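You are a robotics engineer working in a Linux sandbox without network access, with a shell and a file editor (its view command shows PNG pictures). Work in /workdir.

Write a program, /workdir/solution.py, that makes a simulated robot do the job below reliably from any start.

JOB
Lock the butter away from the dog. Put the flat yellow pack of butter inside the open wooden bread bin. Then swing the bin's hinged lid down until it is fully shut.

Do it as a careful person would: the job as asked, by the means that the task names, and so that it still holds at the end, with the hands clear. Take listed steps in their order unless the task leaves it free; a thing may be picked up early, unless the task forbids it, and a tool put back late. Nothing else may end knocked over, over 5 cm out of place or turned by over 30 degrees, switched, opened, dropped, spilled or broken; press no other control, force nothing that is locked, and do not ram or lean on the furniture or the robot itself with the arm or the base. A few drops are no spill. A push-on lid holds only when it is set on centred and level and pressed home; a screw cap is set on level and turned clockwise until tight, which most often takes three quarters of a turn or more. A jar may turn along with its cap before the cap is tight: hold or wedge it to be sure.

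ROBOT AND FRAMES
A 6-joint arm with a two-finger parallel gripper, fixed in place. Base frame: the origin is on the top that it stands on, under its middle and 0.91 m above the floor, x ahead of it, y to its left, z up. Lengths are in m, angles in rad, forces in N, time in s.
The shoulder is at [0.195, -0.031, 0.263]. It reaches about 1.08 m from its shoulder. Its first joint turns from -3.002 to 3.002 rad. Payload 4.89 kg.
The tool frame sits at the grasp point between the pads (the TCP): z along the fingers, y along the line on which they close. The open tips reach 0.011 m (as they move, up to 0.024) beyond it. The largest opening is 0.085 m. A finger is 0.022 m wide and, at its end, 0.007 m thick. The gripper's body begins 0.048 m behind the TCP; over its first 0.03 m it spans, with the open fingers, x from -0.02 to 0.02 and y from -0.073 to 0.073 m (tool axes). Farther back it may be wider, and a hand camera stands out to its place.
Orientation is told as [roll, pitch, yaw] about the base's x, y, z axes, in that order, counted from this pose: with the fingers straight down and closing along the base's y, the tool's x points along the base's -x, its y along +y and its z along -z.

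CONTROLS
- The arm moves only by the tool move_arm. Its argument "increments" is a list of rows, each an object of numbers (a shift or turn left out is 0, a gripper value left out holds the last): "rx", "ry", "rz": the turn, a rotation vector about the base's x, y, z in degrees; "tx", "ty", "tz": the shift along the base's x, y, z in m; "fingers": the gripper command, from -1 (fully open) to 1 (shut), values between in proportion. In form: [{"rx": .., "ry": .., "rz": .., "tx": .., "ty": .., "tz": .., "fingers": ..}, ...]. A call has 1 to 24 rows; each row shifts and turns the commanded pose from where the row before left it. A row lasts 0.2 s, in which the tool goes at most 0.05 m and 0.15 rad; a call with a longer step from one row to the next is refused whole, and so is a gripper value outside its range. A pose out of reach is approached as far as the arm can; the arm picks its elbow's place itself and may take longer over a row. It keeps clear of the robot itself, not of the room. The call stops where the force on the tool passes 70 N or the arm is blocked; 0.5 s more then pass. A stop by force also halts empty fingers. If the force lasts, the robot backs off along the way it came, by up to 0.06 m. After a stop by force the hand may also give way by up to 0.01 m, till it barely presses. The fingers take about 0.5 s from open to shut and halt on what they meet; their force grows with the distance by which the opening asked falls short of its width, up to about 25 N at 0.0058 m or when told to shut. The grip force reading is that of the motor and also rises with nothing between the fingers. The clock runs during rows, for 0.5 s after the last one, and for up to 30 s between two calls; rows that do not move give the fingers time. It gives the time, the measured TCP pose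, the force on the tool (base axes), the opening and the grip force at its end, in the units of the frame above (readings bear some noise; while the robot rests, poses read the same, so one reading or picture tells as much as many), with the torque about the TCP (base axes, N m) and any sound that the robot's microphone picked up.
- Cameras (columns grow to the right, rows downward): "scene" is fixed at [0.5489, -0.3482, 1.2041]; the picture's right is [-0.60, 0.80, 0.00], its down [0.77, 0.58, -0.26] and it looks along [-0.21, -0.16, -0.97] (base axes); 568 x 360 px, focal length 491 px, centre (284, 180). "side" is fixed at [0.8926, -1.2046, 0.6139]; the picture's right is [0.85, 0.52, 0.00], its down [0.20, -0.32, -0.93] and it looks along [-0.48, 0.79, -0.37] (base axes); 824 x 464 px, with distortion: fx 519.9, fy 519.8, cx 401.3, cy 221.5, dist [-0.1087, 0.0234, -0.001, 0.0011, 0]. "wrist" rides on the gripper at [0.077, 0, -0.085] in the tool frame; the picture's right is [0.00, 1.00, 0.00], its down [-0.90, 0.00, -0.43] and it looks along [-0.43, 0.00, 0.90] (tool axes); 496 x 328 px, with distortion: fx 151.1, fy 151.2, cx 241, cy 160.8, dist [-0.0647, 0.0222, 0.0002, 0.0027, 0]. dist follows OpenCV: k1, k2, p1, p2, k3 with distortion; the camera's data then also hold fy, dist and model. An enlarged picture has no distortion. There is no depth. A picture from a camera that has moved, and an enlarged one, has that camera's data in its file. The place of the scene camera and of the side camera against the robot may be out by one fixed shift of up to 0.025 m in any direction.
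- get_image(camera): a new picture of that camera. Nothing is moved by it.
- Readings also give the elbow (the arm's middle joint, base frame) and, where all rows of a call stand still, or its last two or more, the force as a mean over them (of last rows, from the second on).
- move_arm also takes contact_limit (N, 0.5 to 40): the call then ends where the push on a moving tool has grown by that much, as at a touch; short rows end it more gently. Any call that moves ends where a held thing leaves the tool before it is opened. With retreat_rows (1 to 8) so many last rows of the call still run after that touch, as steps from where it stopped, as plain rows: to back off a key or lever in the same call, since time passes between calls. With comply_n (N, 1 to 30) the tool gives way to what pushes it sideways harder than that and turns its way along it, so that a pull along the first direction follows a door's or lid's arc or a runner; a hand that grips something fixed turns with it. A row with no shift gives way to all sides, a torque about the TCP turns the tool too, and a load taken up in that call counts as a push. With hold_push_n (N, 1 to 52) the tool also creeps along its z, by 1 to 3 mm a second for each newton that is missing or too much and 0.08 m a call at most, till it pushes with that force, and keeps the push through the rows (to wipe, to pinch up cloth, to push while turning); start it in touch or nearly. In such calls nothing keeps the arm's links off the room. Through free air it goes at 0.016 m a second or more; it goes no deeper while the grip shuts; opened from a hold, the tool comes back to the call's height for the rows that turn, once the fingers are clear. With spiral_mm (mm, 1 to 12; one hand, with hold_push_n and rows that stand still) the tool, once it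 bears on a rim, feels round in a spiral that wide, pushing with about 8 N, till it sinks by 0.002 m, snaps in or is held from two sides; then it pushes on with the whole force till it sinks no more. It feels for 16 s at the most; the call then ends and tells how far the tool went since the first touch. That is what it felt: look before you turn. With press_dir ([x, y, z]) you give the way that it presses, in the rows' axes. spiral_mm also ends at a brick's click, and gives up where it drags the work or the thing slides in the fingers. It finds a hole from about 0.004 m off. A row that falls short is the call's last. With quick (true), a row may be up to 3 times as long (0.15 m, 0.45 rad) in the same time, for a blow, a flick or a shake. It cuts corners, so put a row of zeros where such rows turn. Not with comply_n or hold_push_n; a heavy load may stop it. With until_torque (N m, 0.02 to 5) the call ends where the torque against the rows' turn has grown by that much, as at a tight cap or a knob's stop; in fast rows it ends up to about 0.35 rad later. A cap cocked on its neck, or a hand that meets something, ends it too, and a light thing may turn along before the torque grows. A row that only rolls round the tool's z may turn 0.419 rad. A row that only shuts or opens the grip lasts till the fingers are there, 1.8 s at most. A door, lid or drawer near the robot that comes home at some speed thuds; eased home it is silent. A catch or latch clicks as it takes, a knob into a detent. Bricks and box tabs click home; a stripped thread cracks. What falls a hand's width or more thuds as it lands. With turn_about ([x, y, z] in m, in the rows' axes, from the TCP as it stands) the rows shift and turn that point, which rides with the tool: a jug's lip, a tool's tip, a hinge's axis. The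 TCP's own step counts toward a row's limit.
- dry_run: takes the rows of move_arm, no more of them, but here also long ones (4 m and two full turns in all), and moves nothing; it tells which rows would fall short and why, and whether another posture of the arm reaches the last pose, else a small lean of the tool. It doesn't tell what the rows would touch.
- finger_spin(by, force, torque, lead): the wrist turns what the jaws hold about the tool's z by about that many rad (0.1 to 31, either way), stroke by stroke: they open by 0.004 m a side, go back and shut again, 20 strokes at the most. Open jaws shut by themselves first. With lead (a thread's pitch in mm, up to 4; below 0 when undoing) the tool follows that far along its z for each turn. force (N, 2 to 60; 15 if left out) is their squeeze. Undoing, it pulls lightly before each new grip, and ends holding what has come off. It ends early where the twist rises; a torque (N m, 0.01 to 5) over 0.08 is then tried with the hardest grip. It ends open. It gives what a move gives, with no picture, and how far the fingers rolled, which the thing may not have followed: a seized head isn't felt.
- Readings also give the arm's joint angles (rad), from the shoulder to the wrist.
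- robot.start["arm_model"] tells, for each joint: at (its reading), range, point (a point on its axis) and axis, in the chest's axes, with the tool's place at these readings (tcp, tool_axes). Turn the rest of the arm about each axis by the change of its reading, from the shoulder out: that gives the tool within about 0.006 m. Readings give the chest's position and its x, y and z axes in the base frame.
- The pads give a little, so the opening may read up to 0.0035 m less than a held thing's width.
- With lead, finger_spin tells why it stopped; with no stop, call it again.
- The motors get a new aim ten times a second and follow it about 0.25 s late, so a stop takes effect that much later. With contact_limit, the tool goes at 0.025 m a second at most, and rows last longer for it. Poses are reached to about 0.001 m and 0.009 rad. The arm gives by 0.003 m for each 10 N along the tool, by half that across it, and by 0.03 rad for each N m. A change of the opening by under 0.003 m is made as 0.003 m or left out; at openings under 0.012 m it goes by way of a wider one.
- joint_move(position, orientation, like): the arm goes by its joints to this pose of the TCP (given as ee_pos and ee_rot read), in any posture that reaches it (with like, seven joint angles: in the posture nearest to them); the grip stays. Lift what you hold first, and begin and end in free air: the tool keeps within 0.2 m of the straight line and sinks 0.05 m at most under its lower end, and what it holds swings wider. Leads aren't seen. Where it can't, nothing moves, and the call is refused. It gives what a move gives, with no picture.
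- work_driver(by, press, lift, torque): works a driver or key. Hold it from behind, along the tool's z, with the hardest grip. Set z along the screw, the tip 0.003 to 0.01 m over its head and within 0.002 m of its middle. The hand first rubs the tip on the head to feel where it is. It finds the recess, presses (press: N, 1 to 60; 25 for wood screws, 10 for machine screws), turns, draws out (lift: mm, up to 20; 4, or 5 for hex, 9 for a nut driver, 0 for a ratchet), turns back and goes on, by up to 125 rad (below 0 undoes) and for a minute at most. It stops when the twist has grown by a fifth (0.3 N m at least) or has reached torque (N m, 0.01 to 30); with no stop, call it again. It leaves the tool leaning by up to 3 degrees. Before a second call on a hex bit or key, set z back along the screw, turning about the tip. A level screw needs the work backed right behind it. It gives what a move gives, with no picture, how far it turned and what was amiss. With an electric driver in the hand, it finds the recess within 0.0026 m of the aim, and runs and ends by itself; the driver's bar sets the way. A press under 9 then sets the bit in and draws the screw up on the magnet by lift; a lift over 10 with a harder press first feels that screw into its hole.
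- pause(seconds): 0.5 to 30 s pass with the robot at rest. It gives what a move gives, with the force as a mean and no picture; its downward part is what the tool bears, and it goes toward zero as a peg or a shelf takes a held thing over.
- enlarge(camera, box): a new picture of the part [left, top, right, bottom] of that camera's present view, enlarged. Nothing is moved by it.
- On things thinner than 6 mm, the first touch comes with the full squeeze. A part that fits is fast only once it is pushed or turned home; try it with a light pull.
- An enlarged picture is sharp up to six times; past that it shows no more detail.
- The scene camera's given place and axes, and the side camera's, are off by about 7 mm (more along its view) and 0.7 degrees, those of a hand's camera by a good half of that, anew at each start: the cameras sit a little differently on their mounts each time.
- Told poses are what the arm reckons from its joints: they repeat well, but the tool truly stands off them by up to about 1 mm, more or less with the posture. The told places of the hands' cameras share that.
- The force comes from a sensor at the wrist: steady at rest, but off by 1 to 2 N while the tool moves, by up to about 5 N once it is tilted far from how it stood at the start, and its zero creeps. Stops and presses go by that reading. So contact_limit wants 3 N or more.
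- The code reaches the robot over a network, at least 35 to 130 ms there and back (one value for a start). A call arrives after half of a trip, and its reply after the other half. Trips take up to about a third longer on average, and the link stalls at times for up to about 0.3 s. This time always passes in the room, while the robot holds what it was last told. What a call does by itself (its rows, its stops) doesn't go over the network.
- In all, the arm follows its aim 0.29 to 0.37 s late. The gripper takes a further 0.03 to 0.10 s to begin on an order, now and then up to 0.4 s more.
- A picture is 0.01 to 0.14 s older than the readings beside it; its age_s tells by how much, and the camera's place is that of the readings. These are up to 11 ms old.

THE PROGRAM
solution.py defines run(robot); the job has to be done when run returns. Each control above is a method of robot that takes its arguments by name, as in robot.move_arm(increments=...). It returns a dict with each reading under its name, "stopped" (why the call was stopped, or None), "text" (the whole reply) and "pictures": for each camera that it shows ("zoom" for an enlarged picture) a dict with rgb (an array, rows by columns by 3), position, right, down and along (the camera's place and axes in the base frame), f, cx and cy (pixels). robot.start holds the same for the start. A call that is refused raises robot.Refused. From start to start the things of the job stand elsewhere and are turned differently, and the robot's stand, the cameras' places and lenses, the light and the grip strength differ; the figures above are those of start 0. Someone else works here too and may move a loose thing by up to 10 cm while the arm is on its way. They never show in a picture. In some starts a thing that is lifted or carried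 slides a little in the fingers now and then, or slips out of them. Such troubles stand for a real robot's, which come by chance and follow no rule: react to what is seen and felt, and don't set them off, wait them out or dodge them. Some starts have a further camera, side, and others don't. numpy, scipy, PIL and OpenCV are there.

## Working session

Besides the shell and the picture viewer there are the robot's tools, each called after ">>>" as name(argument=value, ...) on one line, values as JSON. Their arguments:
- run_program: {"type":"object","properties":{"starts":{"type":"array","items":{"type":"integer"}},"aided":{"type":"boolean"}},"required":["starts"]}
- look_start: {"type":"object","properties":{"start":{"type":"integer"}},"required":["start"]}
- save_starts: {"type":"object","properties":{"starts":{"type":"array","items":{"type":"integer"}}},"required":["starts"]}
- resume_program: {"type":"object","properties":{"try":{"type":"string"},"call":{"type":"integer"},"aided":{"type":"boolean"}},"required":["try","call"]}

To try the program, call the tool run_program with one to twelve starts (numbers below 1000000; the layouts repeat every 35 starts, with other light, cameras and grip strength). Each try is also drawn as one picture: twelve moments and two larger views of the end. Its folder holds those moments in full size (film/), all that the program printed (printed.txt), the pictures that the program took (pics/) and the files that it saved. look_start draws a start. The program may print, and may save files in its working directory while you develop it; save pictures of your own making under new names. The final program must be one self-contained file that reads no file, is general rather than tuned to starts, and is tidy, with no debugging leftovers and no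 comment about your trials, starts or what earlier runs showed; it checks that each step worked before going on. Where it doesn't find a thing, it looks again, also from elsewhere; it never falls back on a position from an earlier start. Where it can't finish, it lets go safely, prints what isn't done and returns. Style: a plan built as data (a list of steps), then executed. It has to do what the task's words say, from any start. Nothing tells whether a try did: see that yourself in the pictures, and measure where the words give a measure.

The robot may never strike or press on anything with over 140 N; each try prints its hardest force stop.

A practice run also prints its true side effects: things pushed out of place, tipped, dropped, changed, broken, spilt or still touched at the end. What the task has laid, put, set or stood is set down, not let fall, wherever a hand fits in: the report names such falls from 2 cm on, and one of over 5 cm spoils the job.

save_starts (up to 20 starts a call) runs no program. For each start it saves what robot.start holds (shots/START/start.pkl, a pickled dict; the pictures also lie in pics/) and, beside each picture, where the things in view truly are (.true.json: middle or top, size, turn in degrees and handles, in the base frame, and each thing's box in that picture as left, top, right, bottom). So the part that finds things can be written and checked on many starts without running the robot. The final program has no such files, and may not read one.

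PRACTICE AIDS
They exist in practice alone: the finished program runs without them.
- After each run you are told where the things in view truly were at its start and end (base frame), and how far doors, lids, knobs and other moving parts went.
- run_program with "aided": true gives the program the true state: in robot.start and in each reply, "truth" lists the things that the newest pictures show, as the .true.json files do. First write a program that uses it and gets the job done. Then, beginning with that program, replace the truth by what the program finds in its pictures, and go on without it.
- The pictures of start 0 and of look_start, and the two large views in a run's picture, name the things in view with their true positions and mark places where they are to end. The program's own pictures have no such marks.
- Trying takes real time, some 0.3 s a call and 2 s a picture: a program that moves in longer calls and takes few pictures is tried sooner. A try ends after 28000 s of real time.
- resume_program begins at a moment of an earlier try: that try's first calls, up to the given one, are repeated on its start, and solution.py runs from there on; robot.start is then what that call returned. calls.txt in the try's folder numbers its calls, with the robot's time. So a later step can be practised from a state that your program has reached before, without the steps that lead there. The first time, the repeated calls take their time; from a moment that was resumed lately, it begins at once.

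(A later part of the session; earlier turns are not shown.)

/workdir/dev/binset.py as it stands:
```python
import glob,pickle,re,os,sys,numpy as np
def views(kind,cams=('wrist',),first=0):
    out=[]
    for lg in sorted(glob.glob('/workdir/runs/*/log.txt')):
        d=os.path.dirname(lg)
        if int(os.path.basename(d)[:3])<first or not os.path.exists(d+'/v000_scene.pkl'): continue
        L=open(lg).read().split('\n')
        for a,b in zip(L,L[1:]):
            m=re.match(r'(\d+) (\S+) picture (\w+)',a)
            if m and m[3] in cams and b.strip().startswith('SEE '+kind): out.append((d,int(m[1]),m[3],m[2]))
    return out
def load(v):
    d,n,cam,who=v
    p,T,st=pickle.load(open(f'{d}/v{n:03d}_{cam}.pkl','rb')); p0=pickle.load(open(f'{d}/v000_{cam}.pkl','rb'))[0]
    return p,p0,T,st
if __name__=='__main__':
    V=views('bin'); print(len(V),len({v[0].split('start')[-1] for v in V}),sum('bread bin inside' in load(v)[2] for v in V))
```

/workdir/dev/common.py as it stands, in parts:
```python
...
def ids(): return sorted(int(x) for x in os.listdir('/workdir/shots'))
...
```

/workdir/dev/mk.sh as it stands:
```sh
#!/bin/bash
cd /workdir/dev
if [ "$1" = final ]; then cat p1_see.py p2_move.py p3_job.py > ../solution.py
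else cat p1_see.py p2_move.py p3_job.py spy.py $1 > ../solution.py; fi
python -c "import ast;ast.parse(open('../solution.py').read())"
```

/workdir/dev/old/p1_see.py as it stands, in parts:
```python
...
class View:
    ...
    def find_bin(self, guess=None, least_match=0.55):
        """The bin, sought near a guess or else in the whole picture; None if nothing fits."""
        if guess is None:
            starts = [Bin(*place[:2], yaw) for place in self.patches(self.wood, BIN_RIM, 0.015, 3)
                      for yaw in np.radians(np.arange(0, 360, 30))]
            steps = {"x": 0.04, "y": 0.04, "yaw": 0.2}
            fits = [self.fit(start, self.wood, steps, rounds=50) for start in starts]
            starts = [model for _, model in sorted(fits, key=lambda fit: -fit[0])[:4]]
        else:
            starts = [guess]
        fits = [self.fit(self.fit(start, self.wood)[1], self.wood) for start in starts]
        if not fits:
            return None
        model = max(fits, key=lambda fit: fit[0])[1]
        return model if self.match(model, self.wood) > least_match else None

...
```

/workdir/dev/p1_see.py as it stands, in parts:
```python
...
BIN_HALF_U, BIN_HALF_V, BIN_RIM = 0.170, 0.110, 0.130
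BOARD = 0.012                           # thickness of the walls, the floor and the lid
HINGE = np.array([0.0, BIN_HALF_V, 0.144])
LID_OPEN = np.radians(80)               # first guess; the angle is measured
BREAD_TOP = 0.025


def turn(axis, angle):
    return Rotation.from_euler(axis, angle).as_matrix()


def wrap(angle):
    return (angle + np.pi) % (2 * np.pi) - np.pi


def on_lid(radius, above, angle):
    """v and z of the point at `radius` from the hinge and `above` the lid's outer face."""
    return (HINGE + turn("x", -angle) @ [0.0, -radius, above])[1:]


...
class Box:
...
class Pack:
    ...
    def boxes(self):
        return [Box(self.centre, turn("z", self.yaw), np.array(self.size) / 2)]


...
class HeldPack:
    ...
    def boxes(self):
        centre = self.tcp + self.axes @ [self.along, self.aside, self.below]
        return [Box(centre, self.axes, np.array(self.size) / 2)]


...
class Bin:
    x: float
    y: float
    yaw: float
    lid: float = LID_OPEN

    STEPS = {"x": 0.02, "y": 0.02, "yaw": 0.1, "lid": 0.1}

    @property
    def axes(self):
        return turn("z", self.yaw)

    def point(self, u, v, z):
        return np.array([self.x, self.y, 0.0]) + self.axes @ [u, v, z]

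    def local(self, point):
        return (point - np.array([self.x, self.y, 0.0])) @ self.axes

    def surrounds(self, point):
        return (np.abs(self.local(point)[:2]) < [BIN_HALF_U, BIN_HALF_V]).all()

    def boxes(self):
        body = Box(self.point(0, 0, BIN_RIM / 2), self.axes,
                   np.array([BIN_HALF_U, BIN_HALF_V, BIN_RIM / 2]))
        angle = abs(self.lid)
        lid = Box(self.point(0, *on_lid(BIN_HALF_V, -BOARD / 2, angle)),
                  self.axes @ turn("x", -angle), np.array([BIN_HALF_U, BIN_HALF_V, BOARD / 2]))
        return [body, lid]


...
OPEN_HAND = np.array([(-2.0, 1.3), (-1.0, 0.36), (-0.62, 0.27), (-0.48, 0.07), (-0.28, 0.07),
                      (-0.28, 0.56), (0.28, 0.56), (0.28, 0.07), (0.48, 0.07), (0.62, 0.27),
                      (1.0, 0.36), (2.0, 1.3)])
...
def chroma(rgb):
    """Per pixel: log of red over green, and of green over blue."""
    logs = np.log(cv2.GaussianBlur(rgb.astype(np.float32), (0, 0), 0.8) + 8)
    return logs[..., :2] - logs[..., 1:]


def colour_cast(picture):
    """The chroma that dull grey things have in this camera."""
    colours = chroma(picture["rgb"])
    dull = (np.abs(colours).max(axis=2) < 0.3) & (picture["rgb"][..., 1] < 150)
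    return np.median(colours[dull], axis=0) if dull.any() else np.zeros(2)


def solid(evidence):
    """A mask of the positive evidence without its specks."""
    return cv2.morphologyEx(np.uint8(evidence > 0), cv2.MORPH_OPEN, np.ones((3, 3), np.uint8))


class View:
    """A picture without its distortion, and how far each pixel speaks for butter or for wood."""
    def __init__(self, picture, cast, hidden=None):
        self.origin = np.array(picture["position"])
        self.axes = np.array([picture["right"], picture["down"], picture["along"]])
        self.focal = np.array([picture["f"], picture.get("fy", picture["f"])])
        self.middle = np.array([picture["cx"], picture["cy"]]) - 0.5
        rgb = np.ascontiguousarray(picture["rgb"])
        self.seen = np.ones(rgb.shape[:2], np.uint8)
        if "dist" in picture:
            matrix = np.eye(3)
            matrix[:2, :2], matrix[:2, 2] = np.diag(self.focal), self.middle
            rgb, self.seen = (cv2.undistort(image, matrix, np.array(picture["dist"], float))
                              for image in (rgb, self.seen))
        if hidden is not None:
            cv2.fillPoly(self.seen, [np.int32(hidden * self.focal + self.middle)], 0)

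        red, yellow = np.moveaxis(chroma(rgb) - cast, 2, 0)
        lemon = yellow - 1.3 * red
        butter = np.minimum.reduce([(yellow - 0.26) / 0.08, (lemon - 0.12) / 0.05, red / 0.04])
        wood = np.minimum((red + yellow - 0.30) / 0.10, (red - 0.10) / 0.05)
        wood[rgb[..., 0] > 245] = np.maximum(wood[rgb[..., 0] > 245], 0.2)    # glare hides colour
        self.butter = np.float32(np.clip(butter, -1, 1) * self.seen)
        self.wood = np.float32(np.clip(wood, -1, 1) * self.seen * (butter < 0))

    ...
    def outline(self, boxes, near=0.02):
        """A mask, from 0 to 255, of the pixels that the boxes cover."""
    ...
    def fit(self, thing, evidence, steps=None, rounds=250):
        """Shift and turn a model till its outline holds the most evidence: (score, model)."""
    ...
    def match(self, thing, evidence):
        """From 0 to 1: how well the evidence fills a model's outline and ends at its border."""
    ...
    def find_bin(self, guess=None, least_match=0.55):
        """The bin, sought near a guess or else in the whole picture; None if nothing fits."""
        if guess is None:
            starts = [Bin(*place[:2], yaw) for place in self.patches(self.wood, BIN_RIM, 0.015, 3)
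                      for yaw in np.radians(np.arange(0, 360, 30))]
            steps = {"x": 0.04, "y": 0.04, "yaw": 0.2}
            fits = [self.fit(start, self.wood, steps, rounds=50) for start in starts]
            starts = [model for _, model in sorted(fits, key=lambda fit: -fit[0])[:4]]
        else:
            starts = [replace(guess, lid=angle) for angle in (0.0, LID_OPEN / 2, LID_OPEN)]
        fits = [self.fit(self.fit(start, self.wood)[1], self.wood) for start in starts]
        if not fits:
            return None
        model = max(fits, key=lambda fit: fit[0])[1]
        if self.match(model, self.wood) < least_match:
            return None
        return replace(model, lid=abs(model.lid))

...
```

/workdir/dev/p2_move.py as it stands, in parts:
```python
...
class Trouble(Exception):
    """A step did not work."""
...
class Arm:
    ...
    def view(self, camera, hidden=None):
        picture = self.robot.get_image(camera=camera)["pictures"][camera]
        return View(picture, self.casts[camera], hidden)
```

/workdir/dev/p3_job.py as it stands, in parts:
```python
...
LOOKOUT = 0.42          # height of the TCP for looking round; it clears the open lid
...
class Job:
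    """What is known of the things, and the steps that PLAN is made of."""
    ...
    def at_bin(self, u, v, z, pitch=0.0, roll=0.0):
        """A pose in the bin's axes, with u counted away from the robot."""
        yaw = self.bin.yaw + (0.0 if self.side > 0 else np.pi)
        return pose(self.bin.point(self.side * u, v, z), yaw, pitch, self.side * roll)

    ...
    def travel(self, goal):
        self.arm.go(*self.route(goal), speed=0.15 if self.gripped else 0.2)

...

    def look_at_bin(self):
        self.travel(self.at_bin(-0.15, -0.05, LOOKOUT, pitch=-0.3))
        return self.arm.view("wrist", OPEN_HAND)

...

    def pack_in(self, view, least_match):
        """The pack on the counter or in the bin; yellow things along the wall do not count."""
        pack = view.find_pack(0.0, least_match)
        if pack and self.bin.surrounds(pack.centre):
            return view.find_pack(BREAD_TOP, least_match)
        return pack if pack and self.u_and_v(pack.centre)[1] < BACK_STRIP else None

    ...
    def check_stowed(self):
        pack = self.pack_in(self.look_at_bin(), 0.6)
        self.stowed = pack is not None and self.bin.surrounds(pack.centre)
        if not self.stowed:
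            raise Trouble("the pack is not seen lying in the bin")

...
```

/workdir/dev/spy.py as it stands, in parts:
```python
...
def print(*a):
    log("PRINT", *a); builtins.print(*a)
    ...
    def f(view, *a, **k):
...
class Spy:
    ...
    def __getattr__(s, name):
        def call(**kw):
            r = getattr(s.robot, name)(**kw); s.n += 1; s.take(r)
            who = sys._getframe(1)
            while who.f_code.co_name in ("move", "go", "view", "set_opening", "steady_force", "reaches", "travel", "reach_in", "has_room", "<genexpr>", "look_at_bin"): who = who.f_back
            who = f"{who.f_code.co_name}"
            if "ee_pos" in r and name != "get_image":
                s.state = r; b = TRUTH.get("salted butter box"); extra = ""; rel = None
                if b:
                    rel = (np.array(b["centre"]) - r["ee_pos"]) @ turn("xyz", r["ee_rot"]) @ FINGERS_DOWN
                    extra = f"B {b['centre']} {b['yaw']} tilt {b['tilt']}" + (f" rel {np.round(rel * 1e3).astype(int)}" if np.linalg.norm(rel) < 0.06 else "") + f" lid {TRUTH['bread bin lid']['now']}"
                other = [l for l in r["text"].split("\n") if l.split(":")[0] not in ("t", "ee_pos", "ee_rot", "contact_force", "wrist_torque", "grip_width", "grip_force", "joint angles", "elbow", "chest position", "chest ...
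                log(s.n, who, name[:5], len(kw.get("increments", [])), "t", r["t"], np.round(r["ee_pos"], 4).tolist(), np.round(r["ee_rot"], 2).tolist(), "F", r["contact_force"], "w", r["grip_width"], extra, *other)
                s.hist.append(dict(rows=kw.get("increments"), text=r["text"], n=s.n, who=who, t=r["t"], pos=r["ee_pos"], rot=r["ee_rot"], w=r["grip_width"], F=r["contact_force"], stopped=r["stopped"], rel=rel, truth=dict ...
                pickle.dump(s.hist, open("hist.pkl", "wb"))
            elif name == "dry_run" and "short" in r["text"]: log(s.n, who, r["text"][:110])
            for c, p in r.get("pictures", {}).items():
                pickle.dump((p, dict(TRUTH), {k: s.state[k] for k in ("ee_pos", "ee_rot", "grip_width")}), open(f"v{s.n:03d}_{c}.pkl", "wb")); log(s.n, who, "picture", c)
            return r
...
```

View /workdir/view/a.png

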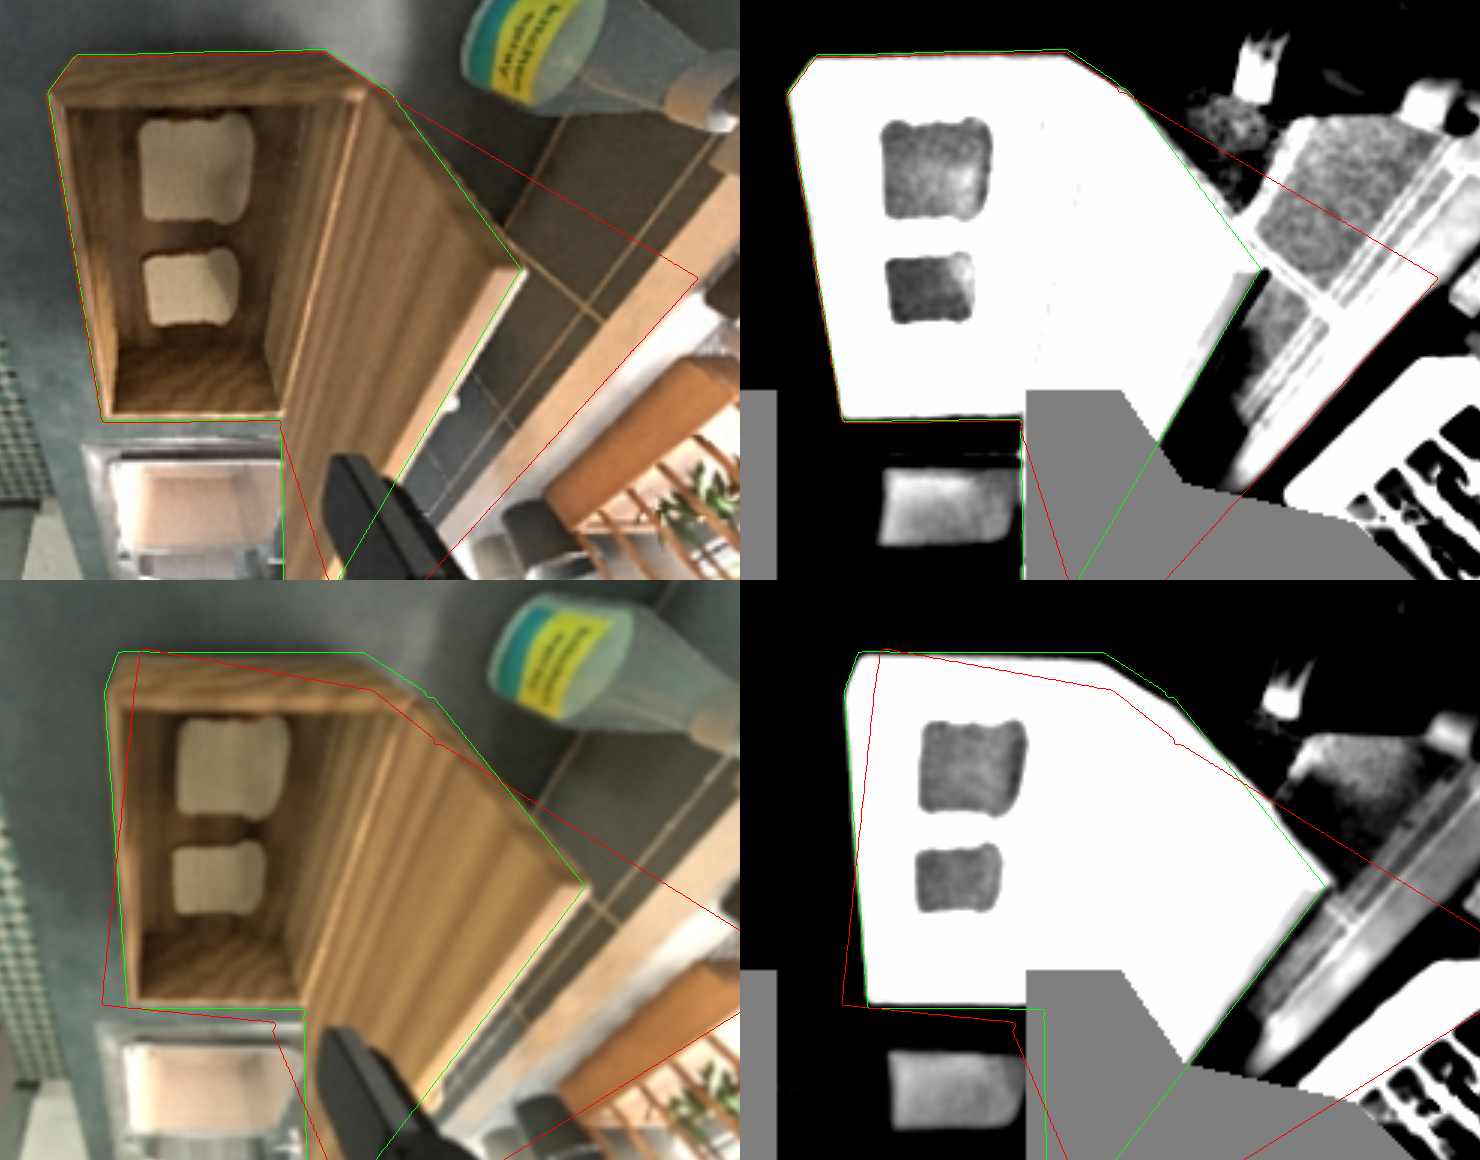

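```bash
cd /workdir/dev; cat > evalbin.py <<'E'
import sys,time,numpy as np,cv2
from multiprocessing import Pool
from p1_see import *
from binset import *
def undist(p):
    m=np.array([[p['f'],0,p['cx']-.5],[0,p.get('fy',p['f']),p['cy']-.5],[0,0,1]]); return cv2.undistort(np.ascontiguousarray(p['rgb']),m,np.array(p['dist'],float)) if 'dist' in p else p['rgb']
def border(view,m,ev,k=9):
    mask=np.uint8(view.outline(m.boxes())>127); K=np.ones((k,k),np.uint8)
    inner=(mask>cv2.erode(mask,K))&(ev!=0); outer=(cv2.dilate(mask,K)>mask)&(ev!=0)
    if min(inner.sum(),outer.sum())<40: return 0
    return (ev[inner].mean()-ev[outer].mean())/2
def one(v):
    cv2.setNumThreads(1)
    p,p0,T,st=load(v); cast=colour_cast(p0)-float(sys.argv[2]); view=View(p,cast,OPEN_HAND)
    t=T['bread bin inside']; c=t.get('top',t.get('centre')); lid=np.radians(T['bread bin lid']['now']); tb=Bin(c[0],c[1],np.radians(t['yaw']),lid)
    rng=np.random.default_rng(v[1]+len(v[0])); g=Bin(c[0]+rng.uniform(-.025,.025),c[1]+rng.uniform(-.025,.025),tb.yaw+rng.uniform(-.04,.04))
    rgb=undist(p); red,yel=np.moveaxis(chroma(rgb)-cast,2,0); seen=np.float32(view.seen)
    res=[]
    def run(ev):
        ev=np.float32(ev*seen*(view.butter<0))
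        fits=[view.fit(view.fit(replace(g,lid=a),ev)[1],ev)[1] for a in (0,LID_OPEN/2,LID_OPEN)]
        B=[border(view,m,ev) for m in fits]; m=fits[np.argmax(B)]; e=tb.local(np.array([m.x,m.y,0]))*1e3
        wrong=max([b for b,f in zip(B,fits) if abs(abs(f.lid)-lid)>0.1],default=0)
        res.append([e[0],e[1],np.degrees(m.yaw-tb.yaw),np.degrees(abs(m.lid)-lid),max(B),max(B)-wrong,wrong])
    w=np.minimum(red+yel,3*red)
    for top,k,base in ((0.6,0.5,0.2),(0.7,0.5,0.22),(0.7,0.65,0.16)):
        E=np.float32(np.clip(w,0.1,top))
        bl=cv2.GaussianBlur(E*seen,(0,0),12)/np.maximum(cv2.GaussianBlur(seen,(0,0),12),1e-3)
        run(np.clip((E-k*bl-base)*10,-1,1))
    return v,0,lid,np.array(res)
if __name__=='__main__':
    V=views('bin'); V=[v for v in V if int(v[0].split('/')[-1][:3])>=int(sys.argv[1])]
    R=Pool(2).map(one,V); pickle.dump(R,open('evalbin.pkl','wb'))
    np.set_printoptions(precision=1,suppress=True,linewidth=200)
    for op in (1,0):
        A=np.array([r[3] for r in R if (r[2]>0.5)==op]); print('open' if op else 'shut',len(A))
        for k in range(A.shape[1]): print(k,'mean',A[:,k,:4].mean(0),'sd',A[:,k,:4].std(0),'max',np.abs(A[:,k,:4]).max(0),'match min %.2f med %.2f lead %.2f wrong %.2f'%(A[:,k,4].min(),np.median(A[:,k,4]),A[:,k,5].min(),A[:,k,6].max()))
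    for r in R:
        if np.abs(r[3][:,3]).max()>6: print(r[0][0][-11:],r[0][1:],r[3][:,3])
E
for c in 0 0.04 -0.04; do python3 evalbin.py 13 $c; done
```

```text
open 94
0 mean [ 1.   1.5  0.4 -1.2] sd [2.9 3.5 0.3 1.9] max [ 6.5  8.6  1.2 12.8] match min 0.53 med 0.70 lead 0.00 wrong 0.59
1 mean [ 1.6  2.2  0.4 -1.6] sd [3.1 3.5 0.3 1.8] max [ 7.6  9.3  1.5 12.1] match min 0.54 med 0.67 lead 0.00 wrong 0.56
2 mean [ 1.5  2.   0.3 -1.6] sd [3.  3.5 0.3 1.8] max [ 8.1  9.1  1.4 12. ] match min 0.53 med 0.66 lead 0.00 wrong 0.56
shut 35
0 mean [ 3.2 -2.4  0.1  0.1] sd [3.3 2.8 0.2 0.4] max [8.7 8.5 0.6 2.4] match min 0.61 med 0.79 lead 0.02 wrong 0.71
1 mean [ 3.8 -2.2  0.2  0.1] sd [3.3 2.9 0.2 0.2] max [9.5 8.2 0.7 1.4] match min 0.57 med 0.76 lead 0.00 wrong 0.71
2 mean [ 3.7 -2.1  0.1  0.1] sd [3.3 2.8 0.2 0.3] max [9.4 7.9 0.5 1.6] match min 0.59 med 0.76 lead 0.00 wrong 0.71
020_start23 (3, 'wrist', 'measure_bin') [12.8 12.1 12. ]
open 94
0 mean [ 0.3 -0.   0.1  0.2] sd [3.1 3.5 0.4 3.4] max [ 9.7  6.9  1.4 13.6] match min 0.56 med 0.74 lead 0.00 wrong 0.63
1 mean [ 0.6  0.7  0.2 -0.8] sd [3.  3.5 0.4 2.3] max [10.4  7.9  1.7 13.1] match min 0.54 med 0.72 lead 0.00 wrong 0.61
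2 mean [ 0.6  0.6  0.2 -0.7] sd [3.  3.5 0.4 2.6] max [10.4  7.7  1.7 13. ] match min 0.52 med 0.71 lead 0.00 wrong 0.60
shut 35
0 mean [ 1.7 -2.6  0.   0.3] sd [3.3 2.8 0.2 0.7] max [7.3 8.7 0.6 3.5] match min 0.71 med 0.85 lead 0.05 wrong 0.72
1 mean [ 2.5 -2.5  0.1  0.1] sd [3.3 2.8 0.3 0.5] max [8.4 8.6 0.6 2.6] match min 0.66 med 0.82 lead 0.03 wrong 0.72
2 mean [ 2.4 -2.5  0.   0.2] sd [3.3 2.8 0.2 0.5] max [8.6 8.6 0.6 3. ] match min 0.66 med 0.82 lead 0.03 wrong 0.72
/013_start3 (4, 'wrist', 'measure_bin') [11.9 -0.2 11.4]
/013_start3 (80, 'wrist', 'measure_bin') [10.  -0.1 -0.7]
/013_start3 (86, 'wrist', 'measure_bin') [9.9 9.3 9.3]
/013_start3 (110, 'wrist', 'measure_bin') [10.2 -0.4 -0.8]
020_start23 (3, 'wrist', 'measure_bin') [13.6 13.1 13. ]
020_start23 (13, 'wrist', 'measure_bin') [13.6 -0.2 -0.3]
/020_start9 (3, 'wrist', 'measure_bin') [6.5 5.9 5.8]
open 94
0 mean [ 2.3  3.2  0.5 -2.1] sd [3.2 3.5 0.3 1.2] max [ 8.1 10.3  1.6  5.5] match min 0.50 med 0.64 lead 0.08 wrong 0.49
1 mean [ 2.8  4.1  0.6 -2.5] sd [3.2 3.6 0.4 1.2] max [ 8.8 11.2  2.   5.5] match min 0.48 med 0.61 lead 0.01 wrong 0.51
2 mean [ 2.7  3.8  0.5 -2.5] sd [3.1 3.5 0.4 1.1] max [ 8.7 10.7  1.8  5.5] match min 0.50 med 0.61 lead 0.08 wrong 0.49
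shut 35
0 mean [ 4.9 -1.9  0.3  0. ] sd [3.3 2.7 0.2 0.1] max [10.4  7.8  0.8  0.5] match min 0.51 med 0.70 lead 0.01 wrong 0.69
1 mean [ 5.5 -1.6  0.4  0. ] sd [3.3 2.8 0.3 0. ] max [11.1  7.8  1.   0. ] match min 0.47 med 0.65 lead 0.01 wrong 0.66
2 mean [ 5.1 -1.7  0.3  0. ] sd [3.3 2.8 0.2 0. ] max [10.3  7.5  0.7  0.1] match min 0.51 med 0.67 lead 0.01 wrong 0.69
```

```bash
cd /workdir/dev; cp p1_see.py old/p1_see_v5.py; python3 - <<'E'
s=open('p1_see.py').read()
s=s.replace('''        wood = np.minimum((red + yellow - 0.30) / 0.10, (red - 0.10) / 0.05)
        wood[rgb[..., 0] > 245] = np.maximum(wood[rgb[..., 0] > 245], 0.2)    # glare hides colour
''','''        warmth = np.clip(np.minimum(red + yellow, 3 * red), 0.1, 0.6)
        wood = (warmth - surroundings(warmth, self.seen) / 2 - 0.19) / 0.1
        wood[rgb[..., 0] > 245] = np.maximum(wood[rgb[..., 0] > 245], 0.0)    # glare hides colour
''')
s=s.replace('''def solid(evidence):''','''def surroundings(values, seen):
    """Per pixel: the mean of the seen values around it."""
    total, weight = (cv2.GaussianBlur(np.float32(image), (0, 0), 12) for image in (values * seen, seen))
    return total / np.maximum(weight, 1e-3)


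def solid(evidence):''')
s=s.replace('''LID_OPEN = np.radians(80)               # first guess; the angle is measured
''','''LID_OPEN = np.radians(80)               # first guess; the angle is measured
LID_STOP = np.radians(88)
''')
s=s.replace('''    STEPS = {"x": 0.02, "y": 0.02, "yaw": 0.1, "lid": 0.1}
''','''    STEPS = {"x": 0.02, "y": 0.02, "yaw": 0.1, "lid": -0.1}

    def __post_init__(self):
        self.lid = min(abs(self.lid), LID_STOP)
''')
s=s.replace('''        angle = abs(self.lid)
        lid = Box(self.point(0, *on_lid(BIN_HALF_V, -BOARD / 2, angle)),
                  self.axes @ turn("x", -angle), np.array([BIN_HALF_U, BIN_HALF_V, BOARD / 2]))''','''        lid = Box(self.point(0, *on_lid(BIN_HALF_V, -BOARD / 2, self.lid)),
                  self.axes @ turn("x", -self.lid), np.array([BIN_HALF_U, BIN_HALF_V, BOARD / 2]))''')
s=s.replace('''        if self.match(model, self.wood) < least_match:
            return None
        return replace(model, lid=abs(model.lid))''','''        return model if self.match(model, self.wood) > least_match else None''')
open('p1_see.py','w').write(s)
E
cat > evalbin.py <<'E'
import sys,time,numpy as np,cv2
from multiprocessing import Pool
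from p1_see import *
from binset import *
import common
def err(m,T,view):
    t=T['bread bin inside']; c=t.get('top',t.get('centre')); lid=np.radians(T['bread bin lid']['now']); tb=Bin(c[0],c[1],np.radians(t['yaw']),lid)
    if m is None: return [999,999,99,99,0]
    e=tb.local(np.array([m.x,m.y,0]))*1e3
    return [e[0],e[1],np.degrees(wrap(m.yaw-tb.yaw)),np.degrees(m.lid-lid),view.match(m,view.wood)]
def one(v):
    cv2.setNumThreads(1)
    p,p0,T,st=load(v); view=View(p,colour_cast(p0)-float(sys.argv[2]),OPEN_HAND)
    t=T['bread bin inside']; c=t.get('top',t.get('centre'))
    rng=np.random.default_rng(v[1]+len(v[0])); g=Bin(c[0]+rng.uniform(-.025,.025),c[1]+rng.uniform(-.025,.025),np.radians(t['yaw'])+rng.uniform(-.04,.04))
    return (v[0][-11:],v[1]),'open' if T['bread bin lid']['now']>30 else 'shut',err(view.find_bin(g,0),T,view)
def shot(a):
    cv2.setNumThreads(1)
    s,T=common.load(a[0])
    if a[1] not in s['pictures'] or 'bread bin lid' not in T or 'bread bin inside' not in T: return None
    p=s['pictures'][a[1]]; view=View(p,colour_cast(p)); return a,a[1],err(view.find_bin(None,0),T,view)
if __name__=='__main__':
    if sys.argv[1] in('scene','side'): R=[r for r in Pool(2).map(shot,[(i,sys.argv[1]) for i in common.ids()]) if r]; lim=[45,45,5,15]
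    else: R=Pool(2).map(one,[v for v in views('bin') if int(v[0].split('/')[-1][:3])>=int(sys.argv[1])]); lim=[11,10,2,6]
    np.set_printoptions(precision=1,suppress=True,linewidth=200)
    for k in sorted({r[1] for r in R}):
        A=np.array([r[2] for r in R if r[1]==k and (np.abs(r[2][:4])<lim).all()])
        print(k,len(A),'mean',A[:,:4].mean(0),'sd',A[:,:4].std(0),'max',np.abs(A[:,:4]).max(0),'match',np.percentile(A[:,4],[0,5,50]).round(2).tolist())
    for r in R:
        if (np.abs(r[2][:4])>=lim).any(): print('  ',r[0],np.array(r[2][:4]),round(r[2][4],2))
E
for c in 0 0.04 -0.04; do python3 evalbin.py 12 $c; done; python3 evalbin.py scene; python3 evalbin.py side
```

```text
open 94 mean [ 0.8  1.3  0.3 -1.2] sd [2.8 3.5 0.3 1.2] max [6.1 8.6 1.2 4.5] match [0.83, 0.84, 0.89]
shut 35 mean [ 3.  -2.4  0.1  0.1] sd [3.3 2.7 0.2 0.4] max [8.7 8.4 0.5 2.5] match [0.93, 0.94, 0.97]
open 91 mean [-0.2 -0.1  0.1 -0.6] sd [2.6 3.4 0.3 1.2] max [5.2 7.5 0.7 3.2] match [0.86, 0.87, 0.92]
shut 35 mean [ 1.6 -2.6  0.1  0.4] sd [3.3 2.8 0.2 0.7] max [7.1 8.7 0.6 3.6] match [0.95, 0.97, 0.98]
   ('/013_start3', 92) [ 3.5  0.6 -2.1  8. ] 0.81
   ('020_start23', 13) [ 0.4  6.8 -3.7  8. ] 0.74
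   ('/020_start9', 3) [ 9.2 -0.8 -1.4  6.8] 0.85
open 94 mean [ 2.2  2.9  0.5 -1.9] sd [3.  3.5 0.4 1.3] max [7.9 9.5 1.6 5.2] match [0.81, 0.82, 0.85]
shut 35 mean [ 4.6 -2.   0.2  0. ] sd [3.4 2.7 0.2 0.1] max [10.1  7.9  0.7  0.8] match [0.78, 0.85, 0.96]
scene 100 mean [ 0.9  0.4 -0.1  0.1] sd [12.1 13.2  0.5  0.9] max [32.1 30.5  2.3  2.4] match [0.64, 0.81, 0.91]
side 98 mean [-10.2   4.5  -0.    0.6] sd [12.8 10.6  0.5  1.1] max [39.  27.1  1.4  4.9] match [0.83, 0.88, 0.93]
   (50, 'side') [999 999  99  99] 0
   (93, 'side') [999 999  99  99] 0
```

```bash
cd /workdir/dev; sed -i 's|/ 2 - 0.19) / 0.1|/ 2 - 0.2) / 0.1|' p1_see.py; cat > x_views.py <<'E'

def run(robot):
    job = Job(Spy(robot)); job.find_bin()
    for u, v, pitch in ((-0.15,-0.05,-0.3),(-0.15,0.02,-0.3),(-0.28,0.0,-0.55),(-0.03,0.0,-0.15),(-0.15,-0.15,-0.3)):
        job.travel(job.at_bin(u, v, LOOKOUT, pitch=pitch))
        job.arm.view("wrist", OPEN_HAND).find_bin(job.bin, 0.0)
E
./mk.sh x_views.py
```

```text
(no output)
```

>>> run_program(starts=[5,23,9,3], aided=true)

```text
start 5: the program ran to its end; ended at 12 s after 11 calls; force stops 0; side effects: none; picture: runs/021_start5/film.png
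truly, at the start (base frame, m): salted butter box middle [0.223, -0.511, 0.023], turned -177.0 degrees; bread bin inside top [0.63, -0.643, 0.012], turned -45.0 degrees; bread bin lid middle [0.689, -0.583, 0.253], turned to 80.0 degrees (shut 0.0, open 88.0); spray trigger middle [0.65, -0.311, 0.213], turned to -0.0 degrees (shut 0.0, open 22.0); lavender stalk middle [0.732, -0.233, 0.314], turned -46.0 degrees; red ribbon bow middle [0.678, -0.22, 0.235], turned -45.0 degrees
truly, at the end (base frame, m): salted butter box middle [0.223, -0.511, 0.023], turned -177.0 degrees; bread bin inside top [0.63, -0.643, 0.012], turned -45.0 degrees; bread bin lid middle [0.689, -0.583, 0.253], turned to 80.0 degrees (shut 0.0, open 88.0); bread bin middle [0.63, -0.643, 0.065], turned -45.0 degrees; slice of bread middle [0.576, -0.591, 0.019]; spray trigger middle [0.65, -0.311, 0.213], turned to -0.0 degrees (shut 0.0, open 22.0)
truly, parts that move: bread bin lid turns from 0 (shut) to 88 (open) degrees: 80 at the start, 80 to 80 on the way, 80 at the end; spray trigger turns from 0 (shut) to 22 (open) degrees: -0 at the start, -0 to -0 on the way, -0 at the end; soap plunger slides from 0 (shut) to 14 (open) mm: -0 at the start, -0 to -0 on the way, -0 at the end

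start 23: the program ran to its end; ended at 12 s after 11 calls; force stops 0; side effects: none; picture: runs/021_start23/film.png
truly, at the start (base frame, m): salted butter box middle [0.207, -0.421, 0.023], turned 168.0 degrees; bread bin inside top [0.629, -0.643, 0.012], turned -45.0 degrees; bread bin lid middle [0.689, -0.584, 0.253], turned to 80.0 degrees (shut 0.0, open 88.0)
truly, at the end (base frame, m): salted butter box middle [0.207, -0.421, 0.023], turned 168.0 degrees; bread bin inside top [0.629, -0.643, 0.012], turned -45.0 degrees; bread bin lid middle [0.689, -0.584, 0.253], turned to 80.0 degrees (shut 0.0, open 88.0); bread bin middle [0.629, -0.643, 0.065], turned -45.0 degrees; slice of bread middle [0.576, -0.591, 0.019]; spray trigger middle [0.65, -0.311, 0.213], turned to -0.0 degrees (shut 0.0, open 22.0)
truly, parts that move: bread bin lid turns from 0 (shut) to 88 (open) degrees: 80 at the start, 80 to 80 on the way, 80 at the end; spray trigger turns from 0 (shut) to 22 (open) degrees: -0 at the start, -0 to -0 on the way, -0 at the end; soap plunger slides from 0 (shut) to 14 (open) mm: -0 at the start, -0 to -0 on the way, -0 at the end

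start 9: the program ran to its end; ended at 12 s after 11 calls; force stops 0; side effects: none; picture: runs/021_start9/film.png
truly, at the start (base frame, m): salted butter box middle [0.255, -0.491, 0.023], turned 39.0 degrees; bread bin inside top [0.629, -0.573, 0.012], turned -45.0 degrees; bread bin lid middle [0.689, -0.513, 0.253], turned to 80.0 degrees (shut 0.0, open 88.0); lavender stalk middle [0.732, -0.162, 0.314], turned -46.0 degrees; spray trigger middle [0.65, -0.24, 0.213], turned to -0.0 degrees (shut 0.0, open 22.0); red ribbon bow middle [0.678, -0.149, 0.235], turned -45.0 degrees; short lavender stalk middle [0.753, -0.124, 0.297], turned -45.0 degrees; black paint brush middle [0.766, -0.131, 0.301], turned -48.0 degrees
truly, at the end (base frame, m): salted butter box middle [0.255, -0.491, 0.023], turned 39.0 degrees; bread bin inside top [0.629, -0.573, 0.012], turned -45.0 degrees; bread bin lid middle [0.689, -0.513, 0.253], turned to 80.0 degrees (shut 0.0, open 88.0); bread bin middle [0.629, -0.573, 0.065], turned -45.0 degrees; slice of bread middle [0.576, -0.521, 0.019]
truly, parts that move: bread bin lid turns from 0 (shut) to 88 (open) degrees: 80 at the start, 80 to 80 on the way, 80 at the end; spray trigger turns from 0 (shut) to 22 (open) degrees: -0 at the start, -0 to -0 on the way, -0 at the end; soap plunger slides from 0 (shut) to 14 (open) mm: -0 at the start, -0 to -0 on the way, -0 at the end

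start 3: the program ran to its end; ended at 14 s after 11 calls; force stops 0; side effects: none; picture: runs/021_start3/film.png
truly, at the start (base frame, m): salted butter box middle [0.195, -0.315, 0.023], turned 38.0 degrees; bread bin inside top [0.665, -0.608, 0.012], turned -45.0 degrees; bread bin lid middle [0.725, -0.548, 0.253], turned to 80.0 degrees (shut 0.0, open 88.0); lavender stalk middle [0.768, -0.197, 0.314], turned -46.0 degrees; short lavender stalk middle [0.788, -0.159, 0.297], turned -45.0 degrees; extractor wall switch middle [0.425, 0.113, 0.174], turned to -9.0 degrees (shut -9.0, open 9.0); black paint brush middle [0.802, -0.166, 0.301], turned -48.0 degrees; red ribbon bow middle [0.714, -0.184, 0.235], turned -45.0 degrees; white brush pot middle [0.785, -0.176, 0.263], turned -45.0 degrees; spray trigger middle [0.686, -0.275, 0.213], turned to -0.0 degrees (shut 0.0, open 22.0)
truly, at the end (base frame, m): salted butter box middle [0.195, -0.315, 0.023], turned 38.0 degrees; bread bin inside top [0.665, -0.608, 0.012], turned -45.0 degrees; bread bin lid middle [0.725, -0.548, 0.253], turned to 80.0 degrees (shut 0.0, open 88.0); bread bin middle [0.665, -0.608, 0.065], turned -45.0 degrees; slice of bread middle [0.611, -0.556, 0.019]; spray trigger middle [0.686, -0.275, 0.213], turned to -0.0 degrees (shut 0.0, open 22.0)
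truly, parts that move: bread bin lid turns from 0 (shut) to 88 (open) degrees: 80 at the start, 80 to 80 on the way, 80 at the end; extractor wall switch turns from -9 (shut) to 9 (open) degrees: -9 at the start, -9 to -9 on the way, -9 at the end; spray trigger turns from 0 (shut) to 22 (open) degrees: -0 at the start, -0 to -0 on the way, -0 at the end; soap plunger slides from 0 (shut) to 14 (open) mm: -0 at the start, -0 to -0 on the way, -0 at the end
```

View /workdir/start0/pics/000_side.png

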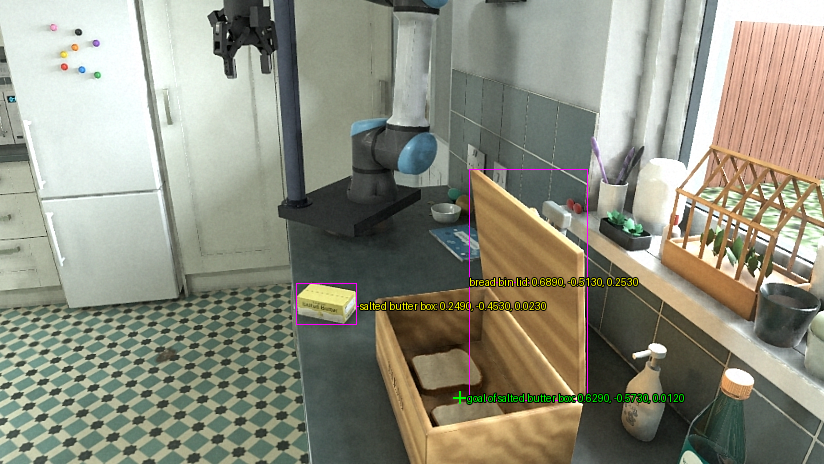

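```bash
cd /workdir; for s in 5 23 9 3; do echo $s; grep SEE runs/021_start$s/log.txt | cut -d' ' -f9-; done; python3 - <<'E'
import sys,pickle,cv2,numpy as np
sys.path.insert(0,'/workdir/dev')
from p1_see import *
d='runs/021_start23'; cast=colour_cast(pickle.load(open(d+'/v000_wrist.pkl','rb'))[0]); A=[];B=[]
for n in (3,5,7,9,11):
    p=pickle.load(open(f'{d}/v{n:03d}_wrist.pkl','rb'))[0]; v=View(p,cast,OPEN_HAND)
    A.append(p['rgb'][:280,130:430,::-1]); B.append(cv2.cvtColor(np.uint8(127+127*v.wood),cv2.COLOR_GRAY2BGR)[:280,130:430])
cv2.imwrite('view/a.png',np.vstack([np.hstack(A),np.hstack(B)]))
E
```

```text
5
match 0.93 lid 80.2 ERR 4.6 11.5 0.1
match 0.91 lid 81.3 ERR -1.2 -5.9 -0.3
match 0.92 lid 80.5 ERR 0.8 -6.9 -0.4
match 0.92 lid 80.6 ERR -0.3 -5.5 0.5
match 0.89 lid 80.6 ERR -1.9 -5.9 -0.1
match 0.87 lid 81.3 ERR -1.0 -4.1 0.6
23
match 0.85 lid 78.6 ERR 7.8 11.9 -0.3
match 0.84 lid 80.0 ERR 2.4 -2.8 0.3
match 0.84 lid 79.8 ERR 3.4 -3.2 0.0
match 0.88 lid 80.5 ERR 3.6 -2.9 0.8
match 0.84 lid 79.5 ERR 1.9 -1.9 0.1
match 0.77 lid 88.0 ERR 1.7 12.6 -4.7
9
match 0.84 lid 78.9 ERR -1.2 -15.6 -0.3
match 0.83 lid 77.8 ERR 5.8 3.3 -0.5
match 0.89 lid 79.1 ERR 9.1 4.0 -1.1
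match 0.89 lid 79.3 ERR 8.7 3.4 -0.1
match 0.89 lid 77.4 ERR 7.0 5.8 -0.6
match 0.81 lid 88.0 ERR 11.1 6.9 -2.5
3
match 0.88 lid 78.6 ERR -4.6 13.0 -0.3
match 0.89 lid 79.1 ERR 0.7 -0.0 0.4
match 0.86 lid 79.0 ERR 2.2 0.8 0.3
match 0.88 lid 79.8 ERR 2.6 -0.2 0.9
match 0.89 lid 78.7 ERR 1.7 0.7 0.1
match 0.90 lid 77.7 ERR -2.8 -1.0 0.7
```

View /workdir/view/a.png

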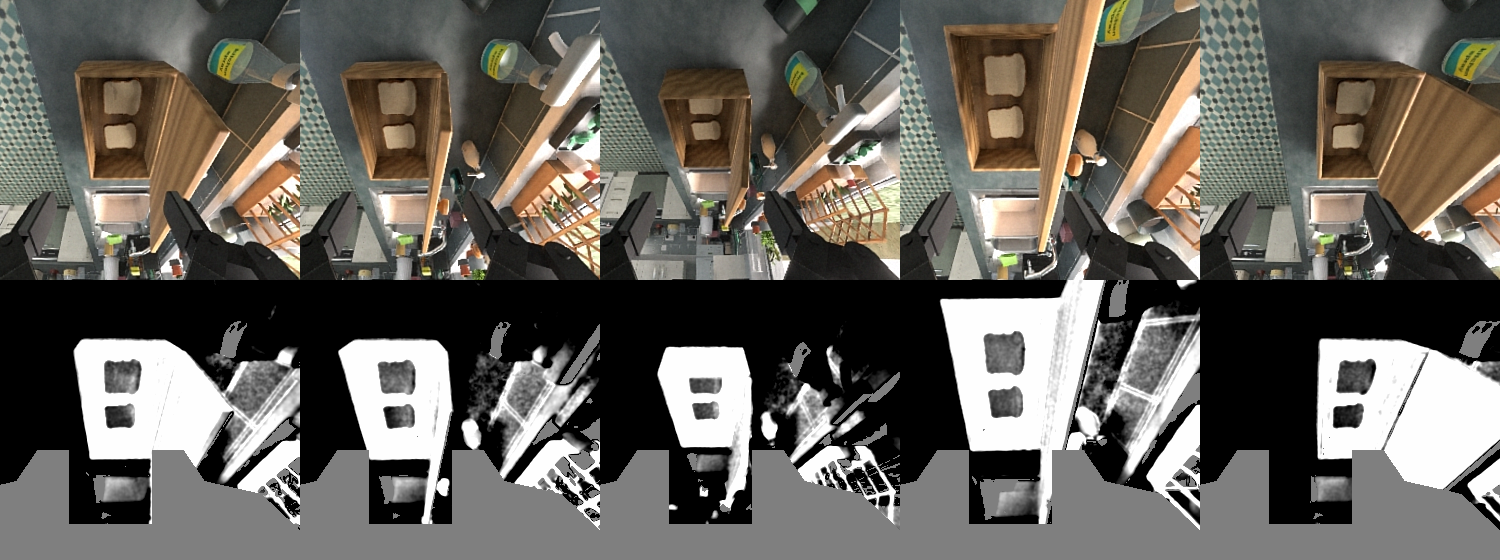

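```bash
cd /workdir/dev; python3 - <<'E'
s=open('p3_job.py').read()
a=s.index("    def look_at_bin(self):"); b=s.index("    def pack_in(self")
s=s[:a]+'''    def looks_at_bin(self):
        """Views from the hand: first from over the lid, where only the counter lies behind it."""
        for u, v, pitch in ((-0.15, 0.01, -0.3), (-0.28, 0.0, -0.55), (-0.12, -0.05, -0.3)):
            self.travel(self.at_bin(u, v, LOOKOUT, pitch))
            yield self.arm.view("wrist", OPEN_HAND)

    def measure_bin(self):
        for view in self.looks_at_bin():
            found = view.find_bin(self.bin, 0.76) or view.find_bin(None, 0.76)
            if found:
                before, self.bin = self.bin, found
                if np.hypot(found.x - before.x, found.y - before.y) < 0.06:
                    return
        raise Trouble("the hand's camera does not show the bin where it was seen")

'''+s[b:]
s=s.replace('''        pack = self.pack_in(self.look_at_bin(), 0.6)
        self.stowed = pack is not None and self.bin.surrounds(pack.centre)
''','''        packs = (self.pack_in(view, 0.6) for view in self.looks_at_bin())
        self.stowed = any(pack and self.bin.surrounds(pack.centre) for pack in packs)
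''')
open('p3_job.py','w').write(s)
E
sed -i 's/"look_at_bin")/"looks_at_bin")/' spy.py; ./mk.sh
```

```text
(no output)
```

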